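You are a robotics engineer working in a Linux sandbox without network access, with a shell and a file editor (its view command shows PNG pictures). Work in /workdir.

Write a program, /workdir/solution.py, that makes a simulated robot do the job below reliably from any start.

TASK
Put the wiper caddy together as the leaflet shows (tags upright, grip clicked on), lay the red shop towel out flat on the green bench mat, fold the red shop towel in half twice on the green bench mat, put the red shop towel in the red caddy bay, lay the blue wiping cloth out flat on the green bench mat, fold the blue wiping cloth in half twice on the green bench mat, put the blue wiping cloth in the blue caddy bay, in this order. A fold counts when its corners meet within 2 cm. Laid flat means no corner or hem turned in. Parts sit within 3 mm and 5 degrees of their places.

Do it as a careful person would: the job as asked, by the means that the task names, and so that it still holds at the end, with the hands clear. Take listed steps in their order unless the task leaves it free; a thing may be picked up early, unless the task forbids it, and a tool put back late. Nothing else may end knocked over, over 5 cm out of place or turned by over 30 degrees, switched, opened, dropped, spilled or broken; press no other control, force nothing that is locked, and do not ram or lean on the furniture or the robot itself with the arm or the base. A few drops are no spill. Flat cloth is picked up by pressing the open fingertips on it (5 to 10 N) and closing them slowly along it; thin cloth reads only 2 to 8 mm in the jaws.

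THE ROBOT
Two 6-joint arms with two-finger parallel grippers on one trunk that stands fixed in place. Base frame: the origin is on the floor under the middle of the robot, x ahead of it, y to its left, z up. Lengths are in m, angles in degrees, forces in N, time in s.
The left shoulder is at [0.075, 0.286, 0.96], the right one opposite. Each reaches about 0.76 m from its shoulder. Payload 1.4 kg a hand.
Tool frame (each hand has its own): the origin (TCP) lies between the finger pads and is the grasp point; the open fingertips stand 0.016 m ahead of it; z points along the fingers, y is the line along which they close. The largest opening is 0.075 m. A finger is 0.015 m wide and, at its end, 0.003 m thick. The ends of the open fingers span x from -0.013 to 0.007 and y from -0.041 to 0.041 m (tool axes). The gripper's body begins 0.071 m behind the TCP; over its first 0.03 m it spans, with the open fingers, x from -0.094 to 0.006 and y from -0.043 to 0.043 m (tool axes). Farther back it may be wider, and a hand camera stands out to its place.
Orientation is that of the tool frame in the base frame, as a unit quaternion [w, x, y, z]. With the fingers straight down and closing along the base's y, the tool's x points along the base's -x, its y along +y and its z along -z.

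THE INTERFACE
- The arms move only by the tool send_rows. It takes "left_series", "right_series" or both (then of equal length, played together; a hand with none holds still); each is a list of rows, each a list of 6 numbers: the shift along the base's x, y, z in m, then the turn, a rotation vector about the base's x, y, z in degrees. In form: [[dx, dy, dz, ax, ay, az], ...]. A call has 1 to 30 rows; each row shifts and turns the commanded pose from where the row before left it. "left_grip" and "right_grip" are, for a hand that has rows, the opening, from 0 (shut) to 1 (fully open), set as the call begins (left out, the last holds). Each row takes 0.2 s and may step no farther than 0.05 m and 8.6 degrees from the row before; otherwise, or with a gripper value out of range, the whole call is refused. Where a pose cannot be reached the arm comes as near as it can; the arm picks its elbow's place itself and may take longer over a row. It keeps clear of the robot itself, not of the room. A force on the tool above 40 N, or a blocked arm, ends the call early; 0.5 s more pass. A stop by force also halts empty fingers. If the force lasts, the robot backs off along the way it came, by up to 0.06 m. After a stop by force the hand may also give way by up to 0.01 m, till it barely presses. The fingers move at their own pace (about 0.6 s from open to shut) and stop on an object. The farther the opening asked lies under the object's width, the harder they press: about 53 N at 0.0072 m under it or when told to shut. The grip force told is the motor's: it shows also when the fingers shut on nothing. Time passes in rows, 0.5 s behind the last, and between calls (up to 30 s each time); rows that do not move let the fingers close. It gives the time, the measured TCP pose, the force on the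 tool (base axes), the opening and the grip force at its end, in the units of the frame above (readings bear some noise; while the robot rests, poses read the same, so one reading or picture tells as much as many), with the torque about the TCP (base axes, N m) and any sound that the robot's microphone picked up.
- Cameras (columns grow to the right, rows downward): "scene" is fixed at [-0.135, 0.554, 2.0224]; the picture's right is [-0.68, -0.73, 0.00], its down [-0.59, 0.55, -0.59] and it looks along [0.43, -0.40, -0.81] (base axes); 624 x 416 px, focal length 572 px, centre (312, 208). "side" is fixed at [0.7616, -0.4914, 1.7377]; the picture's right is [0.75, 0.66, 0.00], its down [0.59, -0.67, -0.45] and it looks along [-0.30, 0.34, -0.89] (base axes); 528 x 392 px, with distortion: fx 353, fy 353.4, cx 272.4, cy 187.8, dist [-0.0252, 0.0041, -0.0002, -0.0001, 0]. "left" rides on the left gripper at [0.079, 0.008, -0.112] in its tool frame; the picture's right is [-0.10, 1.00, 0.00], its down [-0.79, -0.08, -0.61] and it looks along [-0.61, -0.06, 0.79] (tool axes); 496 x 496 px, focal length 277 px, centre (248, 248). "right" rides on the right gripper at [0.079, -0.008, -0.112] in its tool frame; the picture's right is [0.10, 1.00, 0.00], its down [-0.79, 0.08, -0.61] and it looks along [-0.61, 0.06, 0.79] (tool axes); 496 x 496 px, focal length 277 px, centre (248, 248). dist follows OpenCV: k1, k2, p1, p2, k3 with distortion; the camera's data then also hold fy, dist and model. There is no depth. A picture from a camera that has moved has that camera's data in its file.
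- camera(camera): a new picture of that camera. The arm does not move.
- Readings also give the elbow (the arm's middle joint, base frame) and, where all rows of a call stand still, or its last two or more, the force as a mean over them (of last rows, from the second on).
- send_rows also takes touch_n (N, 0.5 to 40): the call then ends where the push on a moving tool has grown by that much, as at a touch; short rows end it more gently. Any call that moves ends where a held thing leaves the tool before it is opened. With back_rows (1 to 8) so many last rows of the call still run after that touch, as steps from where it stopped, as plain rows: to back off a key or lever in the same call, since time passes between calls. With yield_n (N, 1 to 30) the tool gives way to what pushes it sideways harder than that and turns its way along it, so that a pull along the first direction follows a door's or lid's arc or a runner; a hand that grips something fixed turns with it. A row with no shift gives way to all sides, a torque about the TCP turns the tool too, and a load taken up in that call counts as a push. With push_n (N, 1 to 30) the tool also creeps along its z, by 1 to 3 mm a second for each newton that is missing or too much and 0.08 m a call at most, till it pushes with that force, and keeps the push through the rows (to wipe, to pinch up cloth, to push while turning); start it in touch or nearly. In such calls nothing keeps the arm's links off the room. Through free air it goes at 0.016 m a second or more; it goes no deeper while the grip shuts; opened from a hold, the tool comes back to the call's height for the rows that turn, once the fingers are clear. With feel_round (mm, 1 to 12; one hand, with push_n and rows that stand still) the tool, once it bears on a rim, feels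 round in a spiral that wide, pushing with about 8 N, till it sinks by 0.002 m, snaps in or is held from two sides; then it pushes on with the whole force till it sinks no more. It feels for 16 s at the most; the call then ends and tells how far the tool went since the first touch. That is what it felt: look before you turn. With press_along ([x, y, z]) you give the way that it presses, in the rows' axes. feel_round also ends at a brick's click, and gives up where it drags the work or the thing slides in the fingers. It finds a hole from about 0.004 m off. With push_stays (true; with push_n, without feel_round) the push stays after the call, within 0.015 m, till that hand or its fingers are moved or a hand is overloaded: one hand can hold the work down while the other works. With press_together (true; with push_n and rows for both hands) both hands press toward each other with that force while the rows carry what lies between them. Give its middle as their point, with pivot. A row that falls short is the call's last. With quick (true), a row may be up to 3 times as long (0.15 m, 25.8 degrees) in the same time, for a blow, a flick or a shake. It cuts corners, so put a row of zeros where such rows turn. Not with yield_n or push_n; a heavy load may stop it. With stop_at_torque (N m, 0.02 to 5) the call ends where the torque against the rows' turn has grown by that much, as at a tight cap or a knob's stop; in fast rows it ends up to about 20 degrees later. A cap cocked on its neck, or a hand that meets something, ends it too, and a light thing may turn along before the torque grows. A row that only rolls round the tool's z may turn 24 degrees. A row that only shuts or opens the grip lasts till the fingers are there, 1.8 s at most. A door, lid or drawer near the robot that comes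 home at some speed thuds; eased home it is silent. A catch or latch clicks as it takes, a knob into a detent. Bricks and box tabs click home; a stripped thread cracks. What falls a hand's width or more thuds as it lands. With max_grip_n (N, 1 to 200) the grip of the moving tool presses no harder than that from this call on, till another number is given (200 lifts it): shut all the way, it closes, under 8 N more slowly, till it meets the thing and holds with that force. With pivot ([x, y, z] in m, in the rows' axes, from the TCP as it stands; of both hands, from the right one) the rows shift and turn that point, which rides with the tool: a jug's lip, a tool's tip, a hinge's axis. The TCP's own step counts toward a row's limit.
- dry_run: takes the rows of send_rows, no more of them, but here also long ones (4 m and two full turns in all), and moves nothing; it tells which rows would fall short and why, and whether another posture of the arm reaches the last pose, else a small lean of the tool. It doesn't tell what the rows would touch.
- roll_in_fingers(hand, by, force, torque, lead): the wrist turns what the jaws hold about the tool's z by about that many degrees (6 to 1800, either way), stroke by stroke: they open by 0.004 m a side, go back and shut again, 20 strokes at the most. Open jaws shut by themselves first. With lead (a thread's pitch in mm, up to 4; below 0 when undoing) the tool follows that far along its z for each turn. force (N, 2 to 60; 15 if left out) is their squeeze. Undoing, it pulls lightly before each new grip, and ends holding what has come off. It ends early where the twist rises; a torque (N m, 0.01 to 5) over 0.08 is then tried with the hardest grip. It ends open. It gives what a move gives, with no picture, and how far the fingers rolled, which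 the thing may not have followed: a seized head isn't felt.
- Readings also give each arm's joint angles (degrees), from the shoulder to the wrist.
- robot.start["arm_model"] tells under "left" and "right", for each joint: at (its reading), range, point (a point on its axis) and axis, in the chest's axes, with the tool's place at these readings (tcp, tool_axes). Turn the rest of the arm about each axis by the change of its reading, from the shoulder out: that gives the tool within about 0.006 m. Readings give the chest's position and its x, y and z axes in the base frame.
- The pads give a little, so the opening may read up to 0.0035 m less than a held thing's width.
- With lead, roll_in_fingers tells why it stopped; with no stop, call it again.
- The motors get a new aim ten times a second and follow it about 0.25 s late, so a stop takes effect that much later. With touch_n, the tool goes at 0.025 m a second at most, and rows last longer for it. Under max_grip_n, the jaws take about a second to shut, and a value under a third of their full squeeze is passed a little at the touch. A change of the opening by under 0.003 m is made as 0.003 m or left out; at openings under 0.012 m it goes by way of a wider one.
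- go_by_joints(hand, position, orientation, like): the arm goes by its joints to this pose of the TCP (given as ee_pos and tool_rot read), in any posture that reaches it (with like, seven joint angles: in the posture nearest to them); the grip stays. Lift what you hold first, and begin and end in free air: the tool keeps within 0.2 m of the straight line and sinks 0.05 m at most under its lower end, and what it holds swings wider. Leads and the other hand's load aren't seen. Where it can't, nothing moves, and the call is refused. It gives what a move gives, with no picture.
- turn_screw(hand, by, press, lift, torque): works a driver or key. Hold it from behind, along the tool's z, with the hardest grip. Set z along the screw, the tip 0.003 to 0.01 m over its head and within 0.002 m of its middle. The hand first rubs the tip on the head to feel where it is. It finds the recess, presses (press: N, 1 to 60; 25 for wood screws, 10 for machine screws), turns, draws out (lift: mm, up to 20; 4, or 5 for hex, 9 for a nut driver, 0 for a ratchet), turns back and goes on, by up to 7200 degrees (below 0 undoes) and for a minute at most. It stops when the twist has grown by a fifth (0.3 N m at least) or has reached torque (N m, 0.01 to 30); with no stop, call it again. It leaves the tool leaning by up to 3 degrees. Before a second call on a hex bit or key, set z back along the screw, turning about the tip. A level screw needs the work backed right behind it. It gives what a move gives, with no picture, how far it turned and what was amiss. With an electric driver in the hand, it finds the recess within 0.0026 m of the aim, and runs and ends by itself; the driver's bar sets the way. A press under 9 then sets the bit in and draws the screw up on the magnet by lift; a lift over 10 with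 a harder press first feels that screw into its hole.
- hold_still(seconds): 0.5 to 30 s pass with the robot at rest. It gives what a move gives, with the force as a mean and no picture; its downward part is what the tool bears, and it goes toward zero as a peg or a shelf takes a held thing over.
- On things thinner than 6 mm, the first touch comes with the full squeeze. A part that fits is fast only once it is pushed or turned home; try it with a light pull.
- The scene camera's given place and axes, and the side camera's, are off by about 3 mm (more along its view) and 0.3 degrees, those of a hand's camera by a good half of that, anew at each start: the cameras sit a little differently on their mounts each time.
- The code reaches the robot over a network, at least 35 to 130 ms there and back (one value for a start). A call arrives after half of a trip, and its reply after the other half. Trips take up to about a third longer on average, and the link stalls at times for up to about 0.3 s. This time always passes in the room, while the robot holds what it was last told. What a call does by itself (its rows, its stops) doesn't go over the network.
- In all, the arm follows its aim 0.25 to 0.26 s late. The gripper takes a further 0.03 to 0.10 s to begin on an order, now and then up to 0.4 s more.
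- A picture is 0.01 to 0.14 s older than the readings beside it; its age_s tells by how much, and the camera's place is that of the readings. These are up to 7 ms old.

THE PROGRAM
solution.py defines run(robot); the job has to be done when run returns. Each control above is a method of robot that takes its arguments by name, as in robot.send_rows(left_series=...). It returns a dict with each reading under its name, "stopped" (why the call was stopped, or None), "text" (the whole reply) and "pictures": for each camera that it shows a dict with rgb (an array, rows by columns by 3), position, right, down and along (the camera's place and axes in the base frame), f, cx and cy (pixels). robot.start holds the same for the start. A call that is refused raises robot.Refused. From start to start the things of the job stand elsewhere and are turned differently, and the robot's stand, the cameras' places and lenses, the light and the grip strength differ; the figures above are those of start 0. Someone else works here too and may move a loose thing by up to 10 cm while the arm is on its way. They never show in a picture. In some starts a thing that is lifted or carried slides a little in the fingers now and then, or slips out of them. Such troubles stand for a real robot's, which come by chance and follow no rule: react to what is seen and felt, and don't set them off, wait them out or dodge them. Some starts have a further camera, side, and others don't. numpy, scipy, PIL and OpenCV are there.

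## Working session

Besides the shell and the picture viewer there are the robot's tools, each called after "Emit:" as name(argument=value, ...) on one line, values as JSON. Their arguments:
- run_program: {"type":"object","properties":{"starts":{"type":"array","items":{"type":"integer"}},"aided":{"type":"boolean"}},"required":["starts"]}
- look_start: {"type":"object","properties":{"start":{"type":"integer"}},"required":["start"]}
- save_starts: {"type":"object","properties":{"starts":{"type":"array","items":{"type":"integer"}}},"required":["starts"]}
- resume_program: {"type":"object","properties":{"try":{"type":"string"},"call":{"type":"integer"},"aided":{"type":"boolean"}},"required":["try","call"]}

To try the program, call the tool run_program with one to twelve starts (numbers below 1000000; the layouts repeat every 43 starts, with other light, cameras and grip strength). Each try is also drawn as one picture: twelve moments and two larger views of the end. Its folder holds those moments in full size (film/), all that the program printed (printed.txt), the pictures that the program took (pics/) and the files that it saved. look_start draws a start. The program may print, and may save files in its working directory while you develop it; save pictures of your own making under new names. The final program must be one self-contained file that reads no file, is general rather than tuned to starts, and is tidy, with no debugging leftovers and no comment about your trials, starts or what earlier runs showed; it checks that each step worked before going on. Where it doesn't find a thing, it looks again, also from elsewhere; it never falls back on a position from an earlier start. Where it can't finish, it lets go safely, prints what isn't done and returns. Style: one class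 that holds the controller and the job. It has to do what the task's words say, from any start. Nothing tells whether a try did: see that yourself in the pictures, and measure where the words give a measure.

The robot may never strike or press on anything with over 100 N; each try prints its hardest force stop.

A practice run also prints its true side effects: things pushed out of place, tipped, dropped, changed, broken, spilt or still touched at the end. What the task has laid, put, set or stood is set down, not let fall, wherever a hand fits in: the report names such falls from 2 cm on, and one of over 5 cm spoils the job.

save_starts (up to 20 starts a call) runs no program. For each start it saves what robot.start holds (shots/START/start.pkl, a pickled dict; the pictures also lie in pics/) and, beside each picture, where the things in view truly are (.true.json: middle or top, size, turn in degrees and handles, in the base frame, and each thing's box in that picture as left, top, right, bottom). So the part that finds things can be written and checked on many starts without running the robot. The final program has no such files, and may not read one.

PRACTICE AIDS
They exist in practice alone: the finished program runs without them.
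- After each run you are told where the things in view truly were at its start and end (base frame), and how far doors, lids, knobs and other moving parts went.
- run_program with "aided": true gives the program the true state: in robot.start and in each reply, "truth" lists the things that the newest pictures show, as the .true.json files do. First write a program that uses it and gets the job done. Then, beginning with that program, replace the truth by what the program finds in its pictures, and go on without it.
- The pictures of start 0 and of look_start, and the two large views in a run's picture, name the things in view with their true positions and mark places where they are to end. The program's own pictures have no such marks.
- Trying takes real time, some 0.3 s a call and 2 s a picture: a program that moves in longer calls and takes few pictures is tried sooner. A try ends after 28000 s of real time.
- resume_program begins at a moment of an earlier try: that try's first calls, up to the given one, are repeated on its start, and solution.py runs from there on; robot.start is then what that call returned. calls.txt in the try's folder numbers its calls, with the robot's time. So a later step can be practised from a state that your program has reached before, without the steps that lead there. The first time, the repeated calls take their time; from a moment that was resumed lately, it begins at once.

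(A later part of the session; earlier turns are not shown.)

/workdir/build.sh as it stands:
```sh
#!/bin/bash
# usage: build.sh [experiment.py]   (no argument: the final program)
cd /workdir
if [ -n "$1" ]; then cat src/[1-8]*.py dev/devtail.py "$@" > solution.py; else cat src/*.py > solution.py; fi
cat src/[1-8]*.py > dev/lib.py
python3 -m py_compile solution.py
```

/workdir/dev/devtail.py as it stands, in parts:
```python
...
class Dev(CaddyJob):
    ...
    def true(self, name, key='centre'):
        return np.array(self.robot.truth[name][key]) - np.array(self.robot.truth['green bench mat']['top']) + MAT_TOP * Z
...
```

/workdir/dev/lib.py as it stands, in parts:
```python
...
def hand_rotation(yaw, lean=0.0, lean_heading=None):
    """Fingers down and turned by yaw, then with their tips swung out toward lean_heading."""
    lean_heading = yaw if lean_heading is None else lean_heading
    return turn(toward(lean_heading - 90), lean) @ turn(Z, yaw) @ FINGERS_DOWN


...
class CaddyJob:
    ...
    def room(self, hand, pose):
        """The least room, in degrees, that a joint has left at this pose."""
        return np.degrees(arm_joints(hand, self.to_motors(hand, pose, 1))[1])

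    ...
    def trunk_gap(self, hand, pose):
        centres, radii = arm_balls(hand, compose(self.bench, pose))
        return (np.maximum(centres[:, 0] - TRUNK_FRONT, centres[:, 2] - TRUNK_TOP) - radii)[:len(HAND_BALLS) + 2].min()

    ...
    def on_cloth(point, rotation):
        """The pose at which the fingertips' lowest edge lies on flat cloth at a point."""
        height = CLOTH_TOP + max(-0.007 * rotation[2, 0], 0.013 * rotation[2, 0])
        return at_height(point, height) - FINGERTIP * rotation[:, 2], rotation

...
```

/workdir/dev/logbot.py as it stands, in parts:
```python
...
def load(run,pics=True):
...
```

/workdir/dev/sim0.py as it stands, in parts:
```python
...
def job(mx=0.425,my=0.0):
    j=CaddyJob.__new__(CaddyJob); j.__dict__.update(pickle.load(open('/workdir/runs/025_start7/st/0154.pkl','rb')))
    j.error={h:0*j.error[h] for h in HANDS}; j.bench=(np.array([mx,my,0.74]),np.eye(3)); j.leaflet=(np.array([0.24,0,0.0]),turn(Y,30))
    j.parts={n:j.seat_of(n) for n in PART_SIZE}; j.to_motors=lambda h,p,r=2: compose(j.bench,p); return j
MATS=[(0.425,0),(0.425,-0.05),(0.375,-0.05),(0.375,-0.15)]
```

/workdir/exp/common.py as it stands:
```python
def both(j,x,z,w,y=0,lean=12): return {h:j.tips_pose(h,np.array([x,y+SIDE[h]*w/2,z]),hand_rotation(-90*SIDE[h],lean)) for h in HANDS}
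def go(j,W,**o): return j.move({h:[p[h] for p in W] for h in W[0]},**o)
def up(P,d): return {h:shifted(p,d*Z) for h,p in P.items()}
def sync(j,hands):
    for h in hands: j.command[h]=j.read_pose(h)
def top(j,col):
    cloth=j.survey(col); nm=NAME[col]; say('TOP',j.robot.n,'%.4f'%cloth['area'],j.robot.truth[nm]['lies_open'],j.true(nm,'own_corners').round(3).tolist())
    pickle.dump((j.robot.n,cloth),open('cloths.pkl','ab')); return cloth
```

```bash
cd /workdir && for f in dev/devtail.py dev/mock.py dev/last.sh dev/tops.py dev/hands.py dev/sim0.py dev/dv.py; do echo "#### $f"; cat $f; done; cat /tmp/m.py; nproc; free -g
```

```text
#### dev/devtail.py

# ======================= development harness (not part of the final program)
import sys, pickle, time, os, traceback, builtins
sys.path.insert(0, '/workdir/dev')
from logbot import Log
np.set_printoptions(precision=4, suppress=True, linewidth=200)
cv2.setNumThreads(1)
def say(*a):
    with open('dev.txt', 'a') as f: builtins.print(*a, file=f)
class Dev(CaddyJob):
    def __init__(self, robot):
        self.robot = Log(robot); self.reading = robot.start
        if 'right' in robot.start['pictures'] and 'left' in robot.start['pictures']: super().__init__(self.robot)
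        self.t0 = time.time(); os.makedirs('st', exist_ok=True)
    def state(self): return {k: v for k, v in self.__dict__.items() if k not in ('robot', 'reading', 't0', 'overview')}
    def mark(self, name=''):
        pickle.dump(self.state(), open('st/%04d.pkl' % self.robot.n, 'wb')); say('### MARK', name, 'call', self.robot.n, 'real %.0f' % (time.time() - self.t0), 'sim', self.reading.get('time'))
    def restore(self, run, call):
        self.__dict__.update(pickle.load(open('/workdir/runs/%s/st/%04d.pkl' % (run, call), 'rb'))); self.robot.n = call; self.overview = []; self.__dict__.setdefault('parts', {}); self.__dict__.setdefault('leaflet', (np.array([0.25,0,0.0]), turn(Y,30))); self.__dict__.setdefault('gains', {n: np.ones(3, np.float32) for n in ('left','right','scene','side')})
    def send(self, paths, openings=None, **options):
        t = time.time(); goal = {h: p[-1] for h, p in paths.items()}; ok = super().send(paths, openings, **options); r = self.reading
        who = [f.name for f in traceback.extract_stack()[:-1] if f.name not in ('send', 'move', 'shift', 'set_fingers')][-1]
        say(self.robot.n, who, '%dr %.0fs t=%.0f' % (len(next(iter(paths.values()))), time.time() - t, r['time']), *['| %s %s e%s F%s op %.1f/%.0f' % (h[0], (self.pose(h)[0] * 1000).round(1).tolist(), ((self.read_pose(h)[0] - goal[h][0]) * 1000).round(1).tolist(), r[h + '_ft_force'], r[h + '_opening'] * 1000, r[h + '_grip_force']) for h in paths], options or '', '' if ok else 'STOP %s' % r['stopped'])
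        extra = [l for l in r['text'].split('\n') if not l.startswith(('time', 'left_', 'right_', 'chest', 'left joints', 'right joints', 'stops so far'))]
        if extra: say('    >>', extra)
        return ok
    def picture(self, name):
        view = super().picture(name); view['n'] = self.robot.n; self.keep(view); return view
    def keep(self, view):
        with open('views.pkl', 'ab') as f: pickle.dump(dict({k: v for k, v in view.items() if not (isinstance(v, np.ndarray) and v.size > 1000)}, gain=self.gains[view['name']], bench=self.bench, caddy=self.caddy, truth=dict(self.robot.truth), hands={h: (self.pose(h), self.opening(h)) for h in HANDS}), f)
    def look(self, hand):
        before = self.pose(hand); view = super().look(hand); self.keep(view)
        say(self.robot.n, 'look', hand, 'support', view['support'], 'innov', ((view['tool'][0] - before[0]) * 1000).round(1), np.degrees(to_rotvec(view['tool'][1] @ before[1].T)).round(2), '' if not self.caddy else 'caddy %s %.2f' % ((self.caddy[0][:2] * 1000).round(1), heading(self.caddy[1][:, 0])))
        return view
    def true(self, name, key='centre'):
        return np.array(self.robot.truth[name][key]) - np.array(self.robot.truth['green bench mat']['top']) + MAT_TOP * Z
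    def report(self, name, held=None):
        self.picture('right')
        t = self.robot.truth; n = {'grip': 'carry grip'}.get(name, name); o = ''
        if 'wiper caddy' in t:
            c = t['wiper caddy']; R = turn(Z, c['yaw'] + 90); p = R.T @ (np.array(t[n]['centre']) - c['centre']) + [0, 0.004, 0.025 - PART_SIZE[name][2] / 2] - PART_SEAT[name][0]
            o = 'true %s yaw %.0f tilt %s caddy %s' % ((turn(Z, -PART_SEAT[name][1]) @ p * 1000).round(0), wrap(t[n].get('yaw', 0) - c['yaw'] - 90 - PART_SEAT[name][1], 180), t[n].get('tilt'), (self.true('wiper caddy')[:2] * 1000 - [40, -301]).round())
        if held:
            b = compose(inverse(self.seat_of(name)), compose(self.pose('right'), held)); o += ' belief %s %s' % ((b[0] * 1000).round(1), np.degrees(to_rotvec(b[1])).round(1))
        say('REPORT', self.robot.n, name, o)
NAME = {'red': 'red shop towel', 'blue': 'blue wiping cloth'}
#### dev/mock.py
"""kinematic mock: python3 dev/mock.py [start]"""
import sys,os,pickle,shutil,numpy as np,cv2,time
sys.path.insert(0,'/workdir'); import solution as S
from scipy.spatial.transform import Rotation as Ro
class Refused(Exception): pass
class Mock:
    Refused=Refused
    def __init__(s):
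        s.st=pickle.load(open('/workdir/shots/0/start.pkl','rb')); s.t=0; s.P={}; s.op={h:0.075 for h in S.HANDS}
        for h in S.HANDS:
            w,x,y,z=s.st[h+'_tool_rot']; s.P[h]=(np.array(s.st[h+'_ee_pos']),Ro.from_quat([x,y,z,w]).as_matrix())
        s.mount={h:S.compose(S.inverse(s.P[h]),S.CaddyJob.given_camera(s.st['pictures'][h])) for h in S.HANDS}
        s.rng=np.random.default_rng(0); s.k=0; s.draw(); s.start=dict(s.read(),pictures={c:s.pic(c) for c in s.st['pictures']})
    def draw(s):
        s.map=np.full((1600,1200,3),170,np.uint8)
        def poly(p,c): cv2.fillPoly(s.map,[((np.array(p)+[0.425,0.8])*1000).astype(np.int32)],c)
        sq=np.array([[1,1],[-1,1],[-1,-1],[1,-1]])
        poly(sq*0.165,(50,120,90)); poly(sq*S.PATCH_HALF+[0.04-0.097,-0.305],(190,50,50)); poly(sq*S.PATCH_HALF+[0.04+0.097,-0.305],(60,100,200))
        c=(170,60,60) if int(sys.argv[1] if len(sys.argv)>1 else 0)%2==0 else (60,100,190)
        if s.k==0: poly(sq*0.07+s.rng.normal(0,0.02,(4,2))+[-0.06,0.33],c)
        else: poly(sq*0.13@S.turn(S.Z,s.rng.normal(0,20)/s.k**2)[:2,:2]+s.rng.normal(0,0.03,(4,2))/s.k**3,c)
    def pic(s,c):
        p=dict(s.st['pictures'][c]); cam=S.compose(s.P[c],s.mount[c]) if c in S.HANDS else S.CaddyJob.given_camera(p)
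        p['position']=cam[0]; p['right'],p['down'],p['along']=cam[1].T; H,W=p['rgb'].shape[:2]
        v={'camera':cam,'focus':np.array([p['f']]*2),'centre':np.array([p['cx'],p['cy']])-0.5,'lens':np.array(p.get('dist',[0,0])[:2],float)}
        g=S.on_plane(v,np.dstack(np.meshgrid(np.arange(W),np.arange(H))),0.743)
        p['rgb']=cv2.GaussianBlur(cv2.remap(s.map,((g[...,:2]+[0,0.8])*1000).astype(np.float32),None,1,borderValue=(150,150,150)),(0,0),0.7); return p
    def truth(s):
        return [dict(name=n,centre=[0.4,0,0.75],top=[0.425,0,0.742],own_corners=[[0.4,0,0.75]]*4,lies_open=0.5,yaw=0,tilt=0) for n in ('green bench mat','red shop towel','blue wiping cloth','divider','red tag','blue tag','carry grip')]
    def read(s,stopped=None):
        r={'time':s.t,'stopped':stopped,'text':'time','pictures':{},'truth':s.truth()}
        for h in S.HANDS:
            x,y,z,w=Ro.from_matrix(s.P[h][1]).as_quat(); r.update({h+'_ee_pos':s.P[h][0].tolist(),h+'_tool_rot':[w,x,y,z],h+'_opening':max(0.0015,s.op[h]),h+'_grip_force':50,h+'_ft_force':[0,0,0],h+'_moment':[0,0,0]})
        return r
    def camera(s,camera): return {'pictures':{camera:s.pic(camera)},'truth':s.truth()}
    def hold_still(s,seconds): s.t+=seconds; return s.read()
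    def send_rows(s,**k):
        laid=False
        for h in S.HANDS:
            rows=k.get(h+'_series',[]); assert len(rows)<=30
            if h+'_grip' in k:
                assert rows; laid|=s.op[h]==0 and k[h+'_grip']>0 and s.P[h][0][2]<0.78; s.op[h]=k[h+'_grip']*0.075
            for r in rows:
                f=3 if k.get('quick') else 1
                assert S.length(r[:3])<=0.05*f and S.length(r[3:])<=8.6*f
                s.P[h]=S.nudged(s.P[h],np.r_[r[:3],np.radians(r[3:])])
            if rows: n=len(rows)
        if laid: s.k+=1; s.draw()
        s.t+=0.6+0.2*n; return s.read()
d='/tmp/mock/x_start%s'%(sys.argv[1] if len(sys.argv)>1 else 0); shutil.rmtree(d,True); os.makedirs(d); os.chdir(d)
t=time.time(); m=Mock(); S.run(m); print('ok sim %.0f real %.0f'%(m.t,time.time()-t))
#### dev/last.sh
cd /workdir; date; R=$(ls runs | tail -1); cut -c1-${2:-200} runs/$R/dev.txt | grep -E "${1:-TOP|PINCH|>>}"; tail -5 runs/$R/printed.txt; cd dev; python3 tops.py ${R%_*} ${3:-0.0015} ${4:-5} ${R#*start}
#### dev/tops.py
"""tops.py run starts... : rectified surveys, one row per start (robot at the bottom)"""
from dv import *
def allp(f):
    out=[]
    try:
        with open(f,'rb') as h:
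            while True: out.append(pickle.load(h))
    except Exception: return out
def topview(vs,lo=(-0.24,-0.21),hi=(0.21,0.24),step=0.002):
    G=level_grid(lo,hi,step,CLOTH_TOP)[::-1,::-1]; im=np.zeros(G.shape); best=np.full(G.shape[:2],9.0)
    for v in vs:
        if 'image' not in v: fill(v)
        px=project(v,G); d=np.where(sample(v['clear'].astype(np.float32),px)>0.99,length(G-v['camera'][0]),9.0)
        m=d<best; im[m]=sample(v['image'],px)[m]; best=np.minimum(best,d)
    px=lambda p:(int((G[0,0,1]-p[1])/step),int((G[0,0,0]-p[0])/step))
    return bgr(im),px
if __name__=='__main__':
    rows=[]; step=float(sys.argv[2]); N=int(sys.argv[3])
    for s in sys.argv[4:]:
        run='%s_start%s'%(sys.argv[1],s); V=views(run,False); C=allp('/workdir/runs/%s/cloths.pkl'%run); P=dict(allp('/workdir/runs/%s/plans.pkl'%run)); row=[]
        for n,c in C:
            ns=c.get('ns') or [k for k in V if n-5<=k<=n and 'tool' in V[k] and V[k]['tool'][0][2]>0.15]
            im,px=topview([V[k] for k in ns],step=step); nm=NAME[c['colour']]
            if nm in V[n]['truth']:
                for k,p in enumerate(true(V[n],nm,'own_corners')): cv2.circle(im,px(p),2,[(0,255,255),(255,255,255),(0,0,0),(255,0,255)][k],-1)
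            for h,pose in P.get(n,{}).items(): cv2.line(im,px(carried(pose,[0,0.016,0.016])),px(carried(pose,[0,-0.016,0.016])),(0,255,0),1)
            row.append(label(im,'%s/%d %.2f'%(s,n,V[n]['truth'].get(nm,{}).get('lies_open',0))))
        rows+=row+[row[0]*0]*(-len(row)%N)
    cv2.imwrite('/workdir/v/a.png',montage(rows,N))
#### dev/hands.py
"""hands.py run cols size: the low hand pictures"""
from dv import *
V=views(sys.argv[1],False); S=int(sys.argv[3]); ims=[]; lo,hi=(int(sys.argv[4]),int(sys.argv[5])) if len(sys.argv)>4 else (0,9999)
for n,v in V.items():
    if 'tool' in v and v['tool'][0][2]<0.25 and lo<=n<=hi:
        im=cv2.imread('/workdir/runs/%s/im/%04d_%s.png'%(sys.argv[1],n,v['name'])); r=int(sys.argv[6]) if len(sys.argv)>6 else 90
        ims.append(label(cv2.resize(im[215-r:215+r,248-r:248+r],(S,S),interpolation=cv2.INTER_CUBIC),'%d %s'%(n,v['name'])))
cv2.imwrite('/workdir/v/b.png',montage(ims,int(sys.argv[2])))
#### dev/sim0.py
from dv import *
import lib
lib.say=print
def job(mx=0.425,my=0.0):
    j=CaddyJob.__new__(CaddyJob); j.__dict__.update(pickle.load(open('/workdir/runs/025_start7/st/0154.pkl','rb')))
    j.error={h:0*j.error[h] for h in HANDS}; j.bench=(np.array([mx,my,0.74]),np.eye(3)); j.leaflet=(np.array([0.24,0,0.0]),turn(Y,30))
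    j.parts={n:j.seat_of(n) for n in PART_SIZE}; j.to_motors=lambda h,p,r=2: compose(j.bench,p); return j
MATS=[(0.425,0),(0.425,-0.05),(0.375,-0.05),(0.375,-0.15)]
#### dev/dv.py
import sys,pickle,cv2,numpy as np
sys.path.insert(0,'/workdir/dev'); sys.path.insert(0,'/workdir/tools')
from lib import *
from mont import montage
from logbot import load
np.set_printoptions(precision=4,suppress=True,linewidth=200)
def views(run,pics=True):
    out={}
    with open('/workdir/runs/%s/views.pkl'%run,'rb') as f:
        while True:
            try: v=pickle.load(f)
            except Exception: break
            out[v['n']]=v
    for v in out.values(): v['run']=run; v['gain']=next((u['gain'] for u in out.values() if u['name']==v['name'] and u.get('gain') is not None),1)
    if pics:
        for v in out.values(): fill(v)
    return out
def fill(v):
    rgb=cv2.imread('/workdir/runs/%s/im/%04d_%s.png'%(v['run'],v['n'],v['name']))[...,::-1]
    v['image']=rgb.astype(np.float32)*v.get('gain',1); v.update(colour_masks(v['image'])); return v
def bgr(im): return np.ascontiguousarray(np.clip(im,0,255).astype(np.uint8)[...,::-1])
def label(i,t,y=12):
    cv2.putText(i,t,(3,y),0,0.42,(0,0,0),3);cv2.putText(i,t,(3,y),0,0.42,(0,255,255),1); return i
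class Off(CaddyJob):
    def __init__(s,v):
        s.bench=v['bench']; s.caddy=v['caddy']; s.v=v
        s.play={h:np.zeros(6) for h in HANDS}; s.error={h:np.zeros(len(ERROR_SPREAD)) for h in HANDS}
    def pose(s,h): return s.v['hands'][h][0]
    def opening(s,h): return s.v['hands'][h][1]
_fill=fill
def fill(v):
    _fill(v); j=Off(v); name=v['name']
    balls=[b for h in HANDS if h!=name for b in zip(*j.balls(h,j.pose(h)))]
    v['clear']=1-hidden_pixels(v,j.opening(name) if name in HANDS else 0,balls); return v
def true(v,name,key='centre'): return np.array(v['truth'][name][key])-np.array(v['truth']['green bench mat']['top'])+MAT_TOP*Z
NAME = {'red': 'red shop towel', 'blue': 'blue wiping cloth'}
def run(robot):
    j=Dev(robot); j.calibrate(); col='blue'; j.nm=NAME[col]; j.pics=True; j.force=7; j.squeeze=200; j.held=[]; robot.k=3; robot.draw(); body(j,col)
2
               total        used        free      shared  buff/cache   available
Mem:               3           0           3           0           0           3
Swap:              0           0           0
```

View /workdir/start0/pics/000_scene.png

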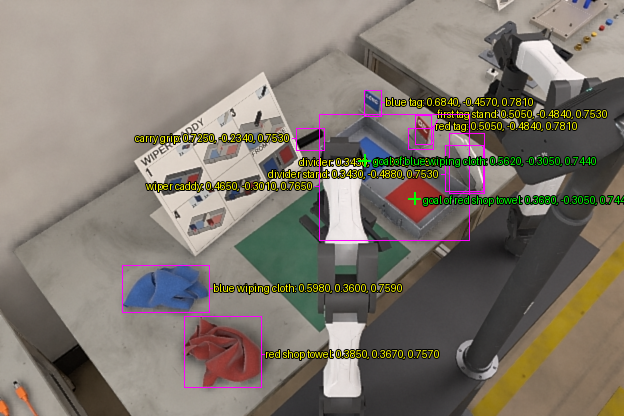

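View /workdir/v/c.png

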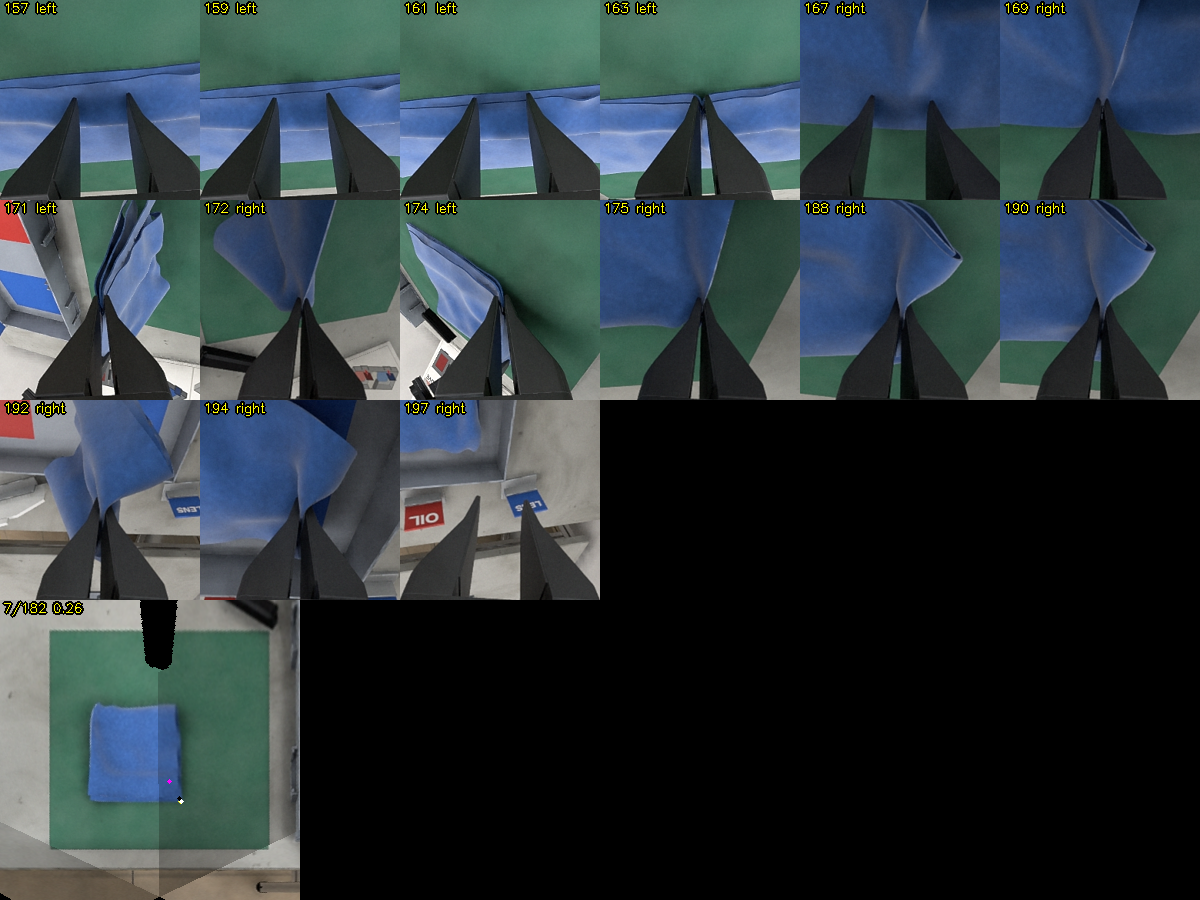

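```bash
cd /workdir && grep -E "HANG|PINCH|TOP" runs/034_start7/dev.txt | cut -c1-220; cat dev/logbot.py; python3 -c "
import json,glob
f=sorted(glob.glob('/workdir/shots/0/**/*scene*.true.json',recursive=True))[0]
for t in json.load(open(f)) if isinstance(json.load(open(f)),list) else json.load(open(f)).get('things',[]):
    if 'towel' in t['name'] or 'caddy' in t['name']: print(t)
"
```

```text
HANG pushed [[-0.095, 0.154, 0.003], [-0.091, -0.125, 0.003], [-0.092, -0.121, 0.004], [-0.092, 0.14, 0.005]] [  4.  14. 261. 265. 275. 279.]
PINCH hem [-1.  -0.5 -0.5 -0.5  0. ]
PINCHH 0.005
HANG hem [[-0.105, 0.137, 0.003], [-0.097, -0.115, 0.003], [-0.097, -0.114, 0.005], [-0.099, 0.125, 0.005]] [  2.  14. 239. 240. 251. 252.]
PINCH room 45 20 0 [ 0. -2.  0.  1.]
HANG rolled [[-0.107, 0.132, 0.003], [-0.097, -0.114, 0.003], [-0.098, -0.112, 0.004], [-0.1, 0.12, 0.006]] [  2.  14. 232. 234. 244. 246.]
PINCHS 0.0018
HANG spine [[-0.101, 0.133, 0.003], [-0.097, -0.114, 0.003], [-0.095, -0.11, 0.005], [-0.089, 0.121, 0.006]] [  5.  17. 231. 235. 243. 247.]
HANG up [[-0.099, -0.084, 0.014], [-0.1, -0.096, 0.016], [-0.096, -0.096, 0.022], [-0.08, -0.079, 0.028]] [ 7. 12. 15. 24. 24. 29.]
PINCH w 0.10154509789306923 0.10640105129259876
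HANG down [[-0.093, -0.033, 0.003], [-0.093, -0.035, 0.005], [-0.089, -0.03, 0.007], [-0.064, -0.015, 0.004]] [ 3.  6.  7. 29. 34. 35.]
TOP 182 0.0196 0.26 [[-0.093, -0.032, 0.003], [-0.094, -0.034, 0.005], [-0.089, -0.03, 0.007], [-0.064, -0.015, 0.005]]
HANG end [[-0.093, -0.032, 0.003], [-0.094, -0.034, 0.005], [-0.089, -0.03, 0.007], [-0.064, -0.015, 0.005]] [ 3.  6.  7. 29. 34. 36.]
PINCHE pressed t 274.9 op 50.0 outer -6.4 inner 43.6 along -1.3 z 5.8 roll 4.0 [1.4, 2.0, 6.2] 0.0
PINCHE step t 276.6 op 3.2 outer 26.8 inner 30.0 along -4.4 z 8.9 roll 2.8 [1.6, 2.5, 6.8] 29.8
PINCHE shut t 277.3 op 3.0 outer 27.2 inner 30.2 along -4.4 z 8.7 roll 3.0 [-0.4, 0.7, 7.0] 53.0
HANG shut [[-0.094, -0.032, 0.003], [-0.094, -0.033, 0.005], [-0.091, -0.02, 0.007], [-0.064, -0.015, 0.005]] [ 2. 13. 13. 28. 35. 35.]
HANG lift [[-0.094, -0.031, 0.003], [-0.094, -0.032, 0.005], [-0.093, -0.02, 0.007], [-0.064, -0.014, 0.005]] [ 2. 12. 12. 30. 35. 35.]
PINCHE lift t 278.8 op 3.0 outer 28.8 inner 31.8 along -5.8 z 31.9 roll 0.8 [-2.4, -2.0, -0.3] 53.0
HANG up [[0.113, -0.249, 0.111], [0.081, -0.239, 0.112], [0.083, -0.247, 0.128], [0.11, -0.269, 0.121]] [18. 23. 34. 35. 36. 43.]
HANG down [[0.091, -0.26, 0.005], [0.068, -0.244, 0.007], [0.078, -0.242, 0.005], [0.108, -0.284, 0.011]] [10. 22. 28. 30. 52. 57.]
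HANG end [[0.091, -0.26, 0.005], [0.066, -0.241, 0.006], [0.076, -0.241, 0.005], [0.105, -0.283, 0.012]] [10. 24. 28. 31. 52. 58.]
import pickle,time,numpy as np,cv2,os
class Log:
    """dev wrapper: records every call"""
    def __init__(s,robot):
        s._r=robot; s.start=robot.start; s.Refused=robot.Refused; s.n=0; s.f=open('log.pkl','wb'); s.t0=time.time()
        os.makedirs('im',exist_ok=True)
        s.truth={}
        s._rec('start',{},robot.start,0)
    def _rec(s,name,kw,r,dt):
        d=dict(r); P={}
        for c,p in (r.get('pictures') or {}).items():
            p=dict(p); fn='im/%04d_%s.png'%(s.n,c); cv2.imwrite(fn,p.pop('rgb')[...,::-1],[cv2.IMWRITE_PNG_COMPRESSION,1]); p['file']=fn; P[c]=p
        d['pictures']=P
        for t in r.get('truth') or []: s.truth[t['name']]=t
        pickle.dump((s.n,name,kw,d,dt),s.f); s.f.flush()
    def __getattr__(s,name):
        fn=getattr(s._r,name)
        def call(**kw):
            t=time.time(); s.n+=1
            r=fn(**kw); s._rec(name,kw,r,time.time()-t); return r
        return call
def load(run,pics=True):
    out=[]
    with open(run+'/log.pkl','rb') as f:
        while True:
            try: e=pickle.load(f)
            except Exception: break
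            if pics:
                for p in e[3]['pictures'].values(): p['rgb']=cv2.imread(run+'/'+p['file'])[...,::-1].copy()
            out.append(e)
    return out
{'name': 'red shop towel', 'centre': [0.385, 0.367, 0.757], 'corners': [[0.323, 0.296, 0.741], [0.484, 0.347, 0.751], [0.437, 0.429, 0.753], [0.285, 0.358, 0.749]], 'top_z': 0.798, 'own_corners': [[0.421, 0.393, 0.741], [0.484, 0.347, 0.751], [0.322, 0.344, 0.741], [0.343, 0.448, 0.748]], 'lies_open': 0.26, 'box': [184, 316, 261, 387]}
{'name': 'red caddy bay', 'top': [0.368, -0.305, 0.744], 'size': [0.19, 0.182], 'yaw': -90.0}
{'name': 'blue caddy bay', 'top': [0.562, -0.305, 0.744], 'size': [0.19, 0.182], 'yaw': -90.0}
{'name': 'wiper caddy', 'centre': [0.465, -0.301, 0.765], 'size': [0.208, 0.386, 0.05], 'yaw': -90.0, 'tilt': 0, 'foot_top_z': [0.74, 0.79], 'box': [319, 114, 469, 240]}
```

```bash
cd /workdir && ./build.sh exp/common.py && cat > dev/t23.py <<'E'
from sim0 import *
for m in MATS+[(0.425,-0.15),(0.475,0)]:
    j=job(*m); print(m)
    for bx in (0.335,0.35,0.365):
      for y in (0.01,0.025):
        o=[]
        for lean in (0,10,15,20,25,30):
            P=j.on_cloth([bx-m[0],y],hand_rotation(0,lean)); o.append('%d:%.0f/%.0f'%(lean,j.room('left',P),1000*j.trunk_gap('left',P)))
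        f=[]
        for lean in (-5,0,5,10):
            P=j.on_cloth([bx+0.105-m[0],y],hand_rotation(0,lean)); f.append('%d:%.0f'%(lean,j.room('right',P)))
        print('  ',bx,y,o,f)
E
cd dev && python3 t23.py; grep -h "green bench mat" -A3 ../shots/*/pics/*scene*.true.json | head -5; python3 - <<'E'
import json,glob,collections
c=collections.defaultdict(list)
for d in glob.glob('/workdir/shots/*'):
    for f in glob.glob(d+'/**/*scene*.true.json',recursive=True):
        T=json.load(open(f)); T=T if isinstance(T,list) else T['things']
        for t in T:
            if t['name']=='green bench mat': c[tuple(t['top']),t.get('yaw')].append(int(d.split('/')[-1]))
for k,v in c.items(): print(k,sorted(v))
E
```

```text
(0.425, 0)
   0.335 0.01 ['0:44/80', '10:55/58', '15:61/48', '20:67/39', '25:63/31', '30:59/23'] ['-5:-16', '0:6', '5:18', '10:28']
   0.335 0.025 ['0:46/80', '10:57/58', '15:63/48', '20:63/39', '25:59/31', '30:55/23'] ['-5:-16', '0:-12', '5:12', '10:23']
   0.35 0.01 ['0:42/95', '10:54/73', '15:60/63', '20:66/54', '25:65/46', '30:61/38'] ['-5:-16', '0:-16', '5:10', '10:21']
   0.35 0.025 ['0:44/95', '10:56/73', '15:62/63', '20:66/54', '25:62/46', '30:58/38'] ['-5:-20', '0:-16', '5:1', '10:15']
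   0.365 0.01 ['0:40/110', '10:52/88', '15:59/78', '20:65/69', '25:68/61', '30:64/53'] ['-5:-23', '0:-16', '5:-4', '10:14']
   0.365 0.025 ['0:42/110', '10:54/88', '15:60/78', '20:67/69', '25:65/61', '30:60/53'] ['-5:-29', '0:-16', '5:-16', '10:8']
(0.425, -0.05)
   0.335 0.01 ['0:37/80', '10:49/58', '15:54/48', '20:59/39', '25:64/31', '30:63/23'] ['-5:12', '0:24', '5:35', '10:46']
   0.335 0.025 ['0:39/80', '10:51/58', '15:56/48', '20:62/39', '25:67/31', '30:64/23'] ['-5:7', '0:19', '5:30', '10:41']
   0.35 0.01 ['0:35/95', '10:47/73', '15:53/63', '20:58/54', '25:64/46', '30:64/38'] ['-5:1', '0:16', '5:28', '10:39']
   0.35 0.025 ['0:37/95', '10:49/73', '15:55/63', '20:61/54', '25:66/46', '30:64/38'] ['-5:-16', '0:11', '5:23', '10:34']
   0.365 0.01 ['0:30/110', '10:45/88', '15:51/78', '20:57/69', '25:63/61', '30:64/53'] ['-5:-16', '0:8', '5:20', '10:31']
   0.365 0.025 ['0:35/110', '10:48/88', '15:54/78', '20:60/69', '25:65/61', '30:65/53'] ['-5:-16', '0:-2', '5:15', '10:26']
(0.375, -0.05)
   0.335 0.01 ['0:37/80', '10:49/58', '15:54/48', '20:59/39', '25:64/31', '30:63/23'] ['-5:12', '0:24', '5:35', '10:46']
   0.335 0.025 ['0:39/80', '10:51/58', '15:56/48', '20:62/39', '25:67/31', '30:64/23'] ['-5:7', '0:19', '5:30', '10:41']
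   0.35 0.01 ['0:35/95', '10:47/73', '15:53/63', '20:58/54', '25:64/46', '30:64/38'] ['-5:1', '0:16', '5:28', '10:39']
   0.35 0.025 ['0:37/95', '10:49/73', '15:55/63', '20:61/54', '25:66/46', '30:64/38'] ['-5:-16', '0:11', '5:23', '10:34']
   0.365 0.01 ['0:30/110', '10:45/88', '15:51/78', '20:57/69', '25:63/61', '30:64/53'] ['-5:-16', '0:8', '5:20', '10:31']
   0.365 0.025 ['0:35/110', '10:48/88', '15:54/78', '20:60/69', '25:65/61', '30:65/53'] ['-5:-16', '0:-2', '5:15', '10:26']
(0.375, -0.15)
   0.335 0.01 ['0:-16/80', '10:11/58', '15:18/48', '20:25/39', '25:32/31', '30:38/23'] ['-5:31', '0:40', '5:48', '10:56']
   0.335 0.025 ['0:-3/80', '10:19/58', '15:26/48', '20:33/39', '25:40/31', '30:46/23'] ['-5:30', '0:39', '5:47', '10:55']
   0.35 0.01 ['0:-16/95', '10:4/73', '15:13/63', '20:21/54', '25:28/46', '30:34/38'] ['-5:28', '0:37', '5:45', '10:54']
   0.35 0.025 ['0:-16/95', '10:13/73', '15:21/63', '20:29/54', '25:36/46', '30:42/38'] ['-5:26', '0:36', '5:44', '10:52']
   0.365 0.01 ['0:-18/110', '10:-16/88', '15:8/78', '20:16/69', '25:24/61', '30:31/53'] ['-5:21', '0:34', '5:43', '10:51']
   0.365 0.025 ['0:-16/110', '10:8/88', '15:16/78', '20:24/69', '25:32/61', '30:39/53'] ['-5:18', '0:30', '5:41', '10:50']
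(0.425, -0.15)
   0.335 0.01 ['0:-16/80', '10:11/58', '15:18/48', '20:25/39', '25:32/31', '30:38/23'] ['-5:31', '0:40', '5:48', '10:56']
   0.335 0.025 ['0:-3/80', '10:19/58', '15:26/48', '20:33/39', '25:40/31', '30:46/23'] ['-5:30', '0:39', '5:47', '10:55']
   0.35 0.01 ['0:-16/95', '10:4/73', '15:13/63', '20:21/54', '25:28/46', '30:34/38'] ['-5:28', '0:37', '5:45', '10:54']
   0.35 0.025 ['0:-16/95', '10:13/73', '15:21/63', '20:29/54', '25:36/46', '30:42/38'] ['-5:26', '0:36', '5:44', '10:52']
   0.365 0.01 ['0:-18/110', '10:-16/88', '15:8/78', '20:16/69', '25:24/61', '30:31/53'] ['-5:21', '0:34', '5:43', '10:51']
   0.365 0.025 ['0:-16/110', '10:8/88', '15:16/78', '20:24/69', '25:32/61', '30:39/53'] ['-5:18', '0:30', '5:41', '10:50']
(0.475, 0)
   0.335 0.01 ['0:44/80', '10:55/58', '15:61/48', '20:67/39', '25:63/31', '30:59/23'] ['-5:-16', '0:6', '5:18', '10:28']
   0.335 0.025 ['0:46/80', '10:57/58', '15:63/48', '20:63/39', '25:59/31', '30:55/23'] ['-5:-16', '0:-12', '5:12', '10:23']
   0.35 0.01 ['0:42/95', '10:54/73', '15:60/63', '20:66/54', '25:65/46', '30:61/38'] ['-5:-16', '0:-16', '5:10', '10:21']
   0.35 0.025 ['0:44/95', '10:56/73', '15:62/63', '20:66/54', '25:62/46', '30:58/38'] ['-5:-20', '0:-16', '5:1', '10:15']
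   0.365 0.01 ['0:40/110', '10:52/88', '15:59/78', '20:65/69', '25:68/61', '30:64/53'] ['-5:-23', '0:-16', '5:-4', '10:14']
   0.365 0.025 ['0:42/110', '10:54/88', '15:60/78', '20:67/69', '25:65/61', '30:60/53'] ['-5:-29', '0:-16', '5:-16', '10:8']
{"time_s": 0.0, "things": [{"name": "divider", "centre": [0.343, -0.488, 0.788], "size": [0.192, 0.005, 0.084], "yaw": -26.0, "tilt": 0, "foot_top_z": [0.746, 0.83], "box": [449, 133, 484, 193]}, {"name": "red tag", "centre": [0.505, -0.484, 0.781], "size": [0.06, 0.004, 0.07], "yaw": -14.0, "tilt": 0, "foot_top_z": [0.746, 0.816], "box": [415, 115, 431, 144]}, {"name": "blue tag", "centre": [0.684, -0.457, 0.781], "size": [0.06, 0.004, 0.07], "yaw": 1.0, "tilt": 0, "foot_top_z": [0.746, 0.816], "box": [364, 90, 381, 116]}, {"name": "carry grip", "centre": [0.725, -0.234, 0.753], "size": [0.09, 0.024, 0.026], "yaw": 82.0, "tilt": 0, "foot_top_z": [0.74, 0.766], "box": [296, 128, 324, 150]}, {"name": "red shop towel", "centre": [0.385, 0.367, 0.757], "corners": [[0.323, 0.296, 0.741], [0.484, 0.347, 0.751], [0.437, 0.429, 0.753], [0.285, 0.358, 0.749]], "top_z": 0.798, "own_corners": [[0.421, 0.393, 0.741], [0.484, 0.347, 0.751], [0.322, 0.344, 0.741], [0.343, 0.448, 0.748]], "lies_open": 0.26, "box": [184, 316, 261, 387]}, {"name": "green bench mat", "top": [0.425, 0.0, 0.742], "size": [0.33, 0.33], "yaw": -90.0}, {"name": "red caddy bay", "top": [0.368, -0.305, 0.744], "size": [0.19, 0.182], "yaw": -90.0}, {"name": "blue wiping cloth", "centre": [0.598, 0.36, 0.759], "corners": [[0.587, 0.279, 0.753], [0.663, 0.379, 0.759], [0.641, 0.471, 0.747], [0.516, 0.359, 0.752]], "top_z": 0.792, "own_corners": [[0.52, 0.364, 0.741], [0.518, 0.301, 0.741], [0.587, 0.279, 0.753], [0.63, 0.467, 0.741]], "lies_open": 0.23, "box": [122, 265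, 209, 312]}, {"name": "blue caddy bay", "top": [0.562, -0.305, 0.744], "size": [0.19, 0.182], "yaw": -90.0}, {"name": "divider stand", "centre": [0.343, -0.488, 0.753], "size": [0.16, 0.044, 0.026], "yaw": -26.0, "tilt": 0, "foot_top_z": [0.74, 0.766], "box": [445, 145, 483, 191]}, {"name": "first tag stand", "centre": [0.505, -0.484, 0.753], "size": [0.07, 0.044, 0.026], "yaw": -14.0, "tilt": 0, "foot_top_z": [0.74, 0.766], "box": [408, 128, 433, 149]}, {"name": "wiper caddy", "centre": [0.465, -0.301, 0.765], "size": [0.208, 0.386, 0.05], "yaw": -90.0, "tilt": 0, "foot_top_z": [0.74, 0.79], "box": [319, 114, 469, 240]}]}
--
{"time_s": 0.0, "things": [{"name": "divider", "centre": [0.368, -0.459, 0.788], "size": [0.192, 0.005, 0.084], "yaw": -1.0, "tilt": 0, "foot_top_z": [0.746, 0.83], "box": [381, 116, 444, 155]}, {"name": "red tag", "centre": [0.524, -0.501, 0.781], "size": [0.06, 0.004, 0.07], "yaw": 30.0, "tilt": 0, "foot_top_z": [0.746, 0.816], "box": [361, 97, 383, 111]}, {"name": "blue tag", "centre": [0.659, -0.488, 0.781], "size": [0.06, 0.004, 0.07], "yaw": -4.0, "tilt": 0, "foot_top_z": [0.746, 0.816], "box": [324, 81, 341, 106]}, {"name": "carry grip", "centre": [0.763, -0.277, 0.753], "size": [0.09, 0.024, 0.026], "yaw": 112.0, "tilt": 0, "foot_top_z": [0.74, 0.766], "box": [259, 114, 274, 140]}, {"name": "red shop towel", "centre": [0.36, 0.344, 0.76], "corners": [[0.31, 0.267, 0.75], [0.454, 0.318, 0.752], [0.393, 0.419, 0.751], [0.304, 0.409, 0.758]], "top_z": 0.804, "own_corners": [[0.394, 0.365, 0.741], [0.454, 0.318, 0.752], [0.294, 0.315, 0.741], [0.316, 0.417, 0.741]], "lies_open": 0.24, "box": [210, 340, 294, 416]}, {"name": "green bench mat", "top": [0.425, 0.0, 0.742], "size": [0.33, 0.33], "yaw": -90.0}, {"name": "red caddy bay", "top": [0.368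, -0.305, 0.744], "size": [0.19, 0.182], "yaw": -90.0}, {"name": "blue wiping cloth", "centre": [0.564, 0.319, 0.759], "corners": [[0.567, 0.224, 0.75], [0.619, 0.357, 0.769], [0.559, 0.442, 0.741], [0.504, 0.265, 0.746]], "top_z": 0.794, "own_corners": [[0.501, 0.311, 0.741], [0.533, 0.231, 0.744], [0.567, 0.224, 0.75], [0.559, 0.442, 0.741]], "lies_open": 0.22, "box": [143, 282, 218, 364]}, {"name": "blue caddy bay", "top": [0.562, -0.305, 0.744], "size": [0.19, 0.182], "yaw": -90.0}, {"name": "divider stand", "centre": [0.368, -0.459, 0.753], "size": [0.16, 0.044, 0.026], "yaw": -1.0, "tilt": 0, "foot_top_z": [0.74, 0.766], "box": [385, 129, 435, 154]}, {"name": "first tag stand", "centre": [0.524, -0.501, 0.753], "size": [0.07, 0.044, 0.026], "yaw": 30.0, "tilt": 0, "foot_top_z": [0.74, 0.766], "box": [359, 109, 382, 121]}, {"name": "wiper caddy", "centre": [0.465, -0.301, 0.765], "size": [0.208, 0.386, 0.05], "yaw": -90.0, "tilt": 0, "foot_top_z": [0.74, 0.79], "box": [291, 106, 436, 201]}]}
--
{"time_s": 0.0, "things": [{"name": "divider", "centre": [0.369, -0.473, 0.788], "size": [0.192, 0.005, 0.084], "yaw": -4.0, "tilt": 0, "foot_top_z": [0.746, 0.83], "box": [384, 154, 429, 188]}, {"name": "red tag", "centre": [0.521, -0.483, 0.781], "size": [0.06, 0.004, 0.07], "yaw": 10.0, "tilt": 0, "foot_top_z": [0.746, 0.816], "box": [366, 140, 382, 155]}, {"name": "blue tag", "centre": [0.651, -0.459, 0.781], "size": [0.06, 0.004, 0.07], "yaw": -20.0, "tilt": 0, "foot_top_z": [0.746, 0.816], "box": [337, 127, 347, 150]}, {"name": "carry grip", "centre": [0.608, -0.005, 0.754], "size": [0.09, 0.024, 0.026], "yaw": -132.0, "tilt": 2, "foot_top_z": [0.74, 0.769], "box": [259, 212, 286, 224]}, {"name": "red shop towel", "centre": [0.348, 0.296, 0.758], "corners": [[0.43, 0.244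, 0.752], [0.426, 0.34, 0.753], [0.312, 0.377, 0.748], [0.231, 0.254, 0.743]], "top_z": 0.804, "own_corners": [[0.376, 0.31, 0.741], [0.43, 0.244, 0.752], [0.238, 0.279, 0.741], [0.312, 0.377, 0.748]], "lies_open": 0.25, "box": [243, 294, 313, 347]}, {"name": "green bench mat", "top": [0.425, 0.0, 0.742], "size": [0.33, 0.33], "yaw": -90.0}, {"name": "red caddy bay", "top": [0.368, -0.305, 0.744], "size": [0.19, 0.182], "yaw": -90.0}, {"name": "blue wiping cloth", "centre": [0.585, 0.351, 0.76], "corners": [[0.584, 0.261, 0.741], [0.649, 0.375, 0.762], [0.613, 0.461, 0.747], [0.505, 0.348, 0.746]], "top_z": 0.793, "own_corners": [[0.514, 0.356, 0.741], [0.52, 0.27, 0.749], [0.584, 0.261, 0.741], [0.601, 0.458, 0.741]], "lies_open": 0.23, "box": [170, 274, 236, 313]}, {"name": "blue caddy bay", "top": [0.562, -0.305, 0.744], "size": [0.19, 0.182], "yaw": -90.0}, {"name": "divider stand", "centre": [0.369, -0.473, 0.753], "size": [0.16, 0.044, 0.026], "yaw": -4.0, "tilt": 0, "foot_top_z": [0.74, 0.766], "box": [384, 162, 423, 189]}, {"name": "wiper caddy", "centre": [0.465, -0.301, 0.765], "size": [0.208, 0.386, 0.05], "yaw": -90.0, "tilt": 0, "foot_top_z": [0.74, 0.79], "box": [299, 144, 420, 232]}, {"name": "first tag stand", "centre": [0.521, -0.483, 0.753], "size": [0.07, 0.044, 0.026], "yaw": 10.0, "tilt": 0, "foot_top_z": [0.74, 0.766], "box": [362, 150, 383, 164]}, {"name": "second tag stand", "centre": [0.651, -0.459, 0.753], "size": [0.07, 0.044, 0.026], "yaw": -20.0, "tilt": 0, "foot_top_z": [0.74, 0.766], "box": [332, 137, 351, 151]}]}
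((0.425, 0.0, 0.742), -90.0) [0, 1, 2, 3, 5, 6, 7, 9, 10, 14, 15, 16, 17, 18, 19, 20, 21, 23, 24, 26, 27, 28, 29, 30, 31]
((0.375, -0.05, 0.742), -90.0) [8, 12]
((0.375, -0.15, 0.742), -90.0) [11, 25]
((0.425, -0.05, 0.742), -90.0) [4, 13, 22]
```

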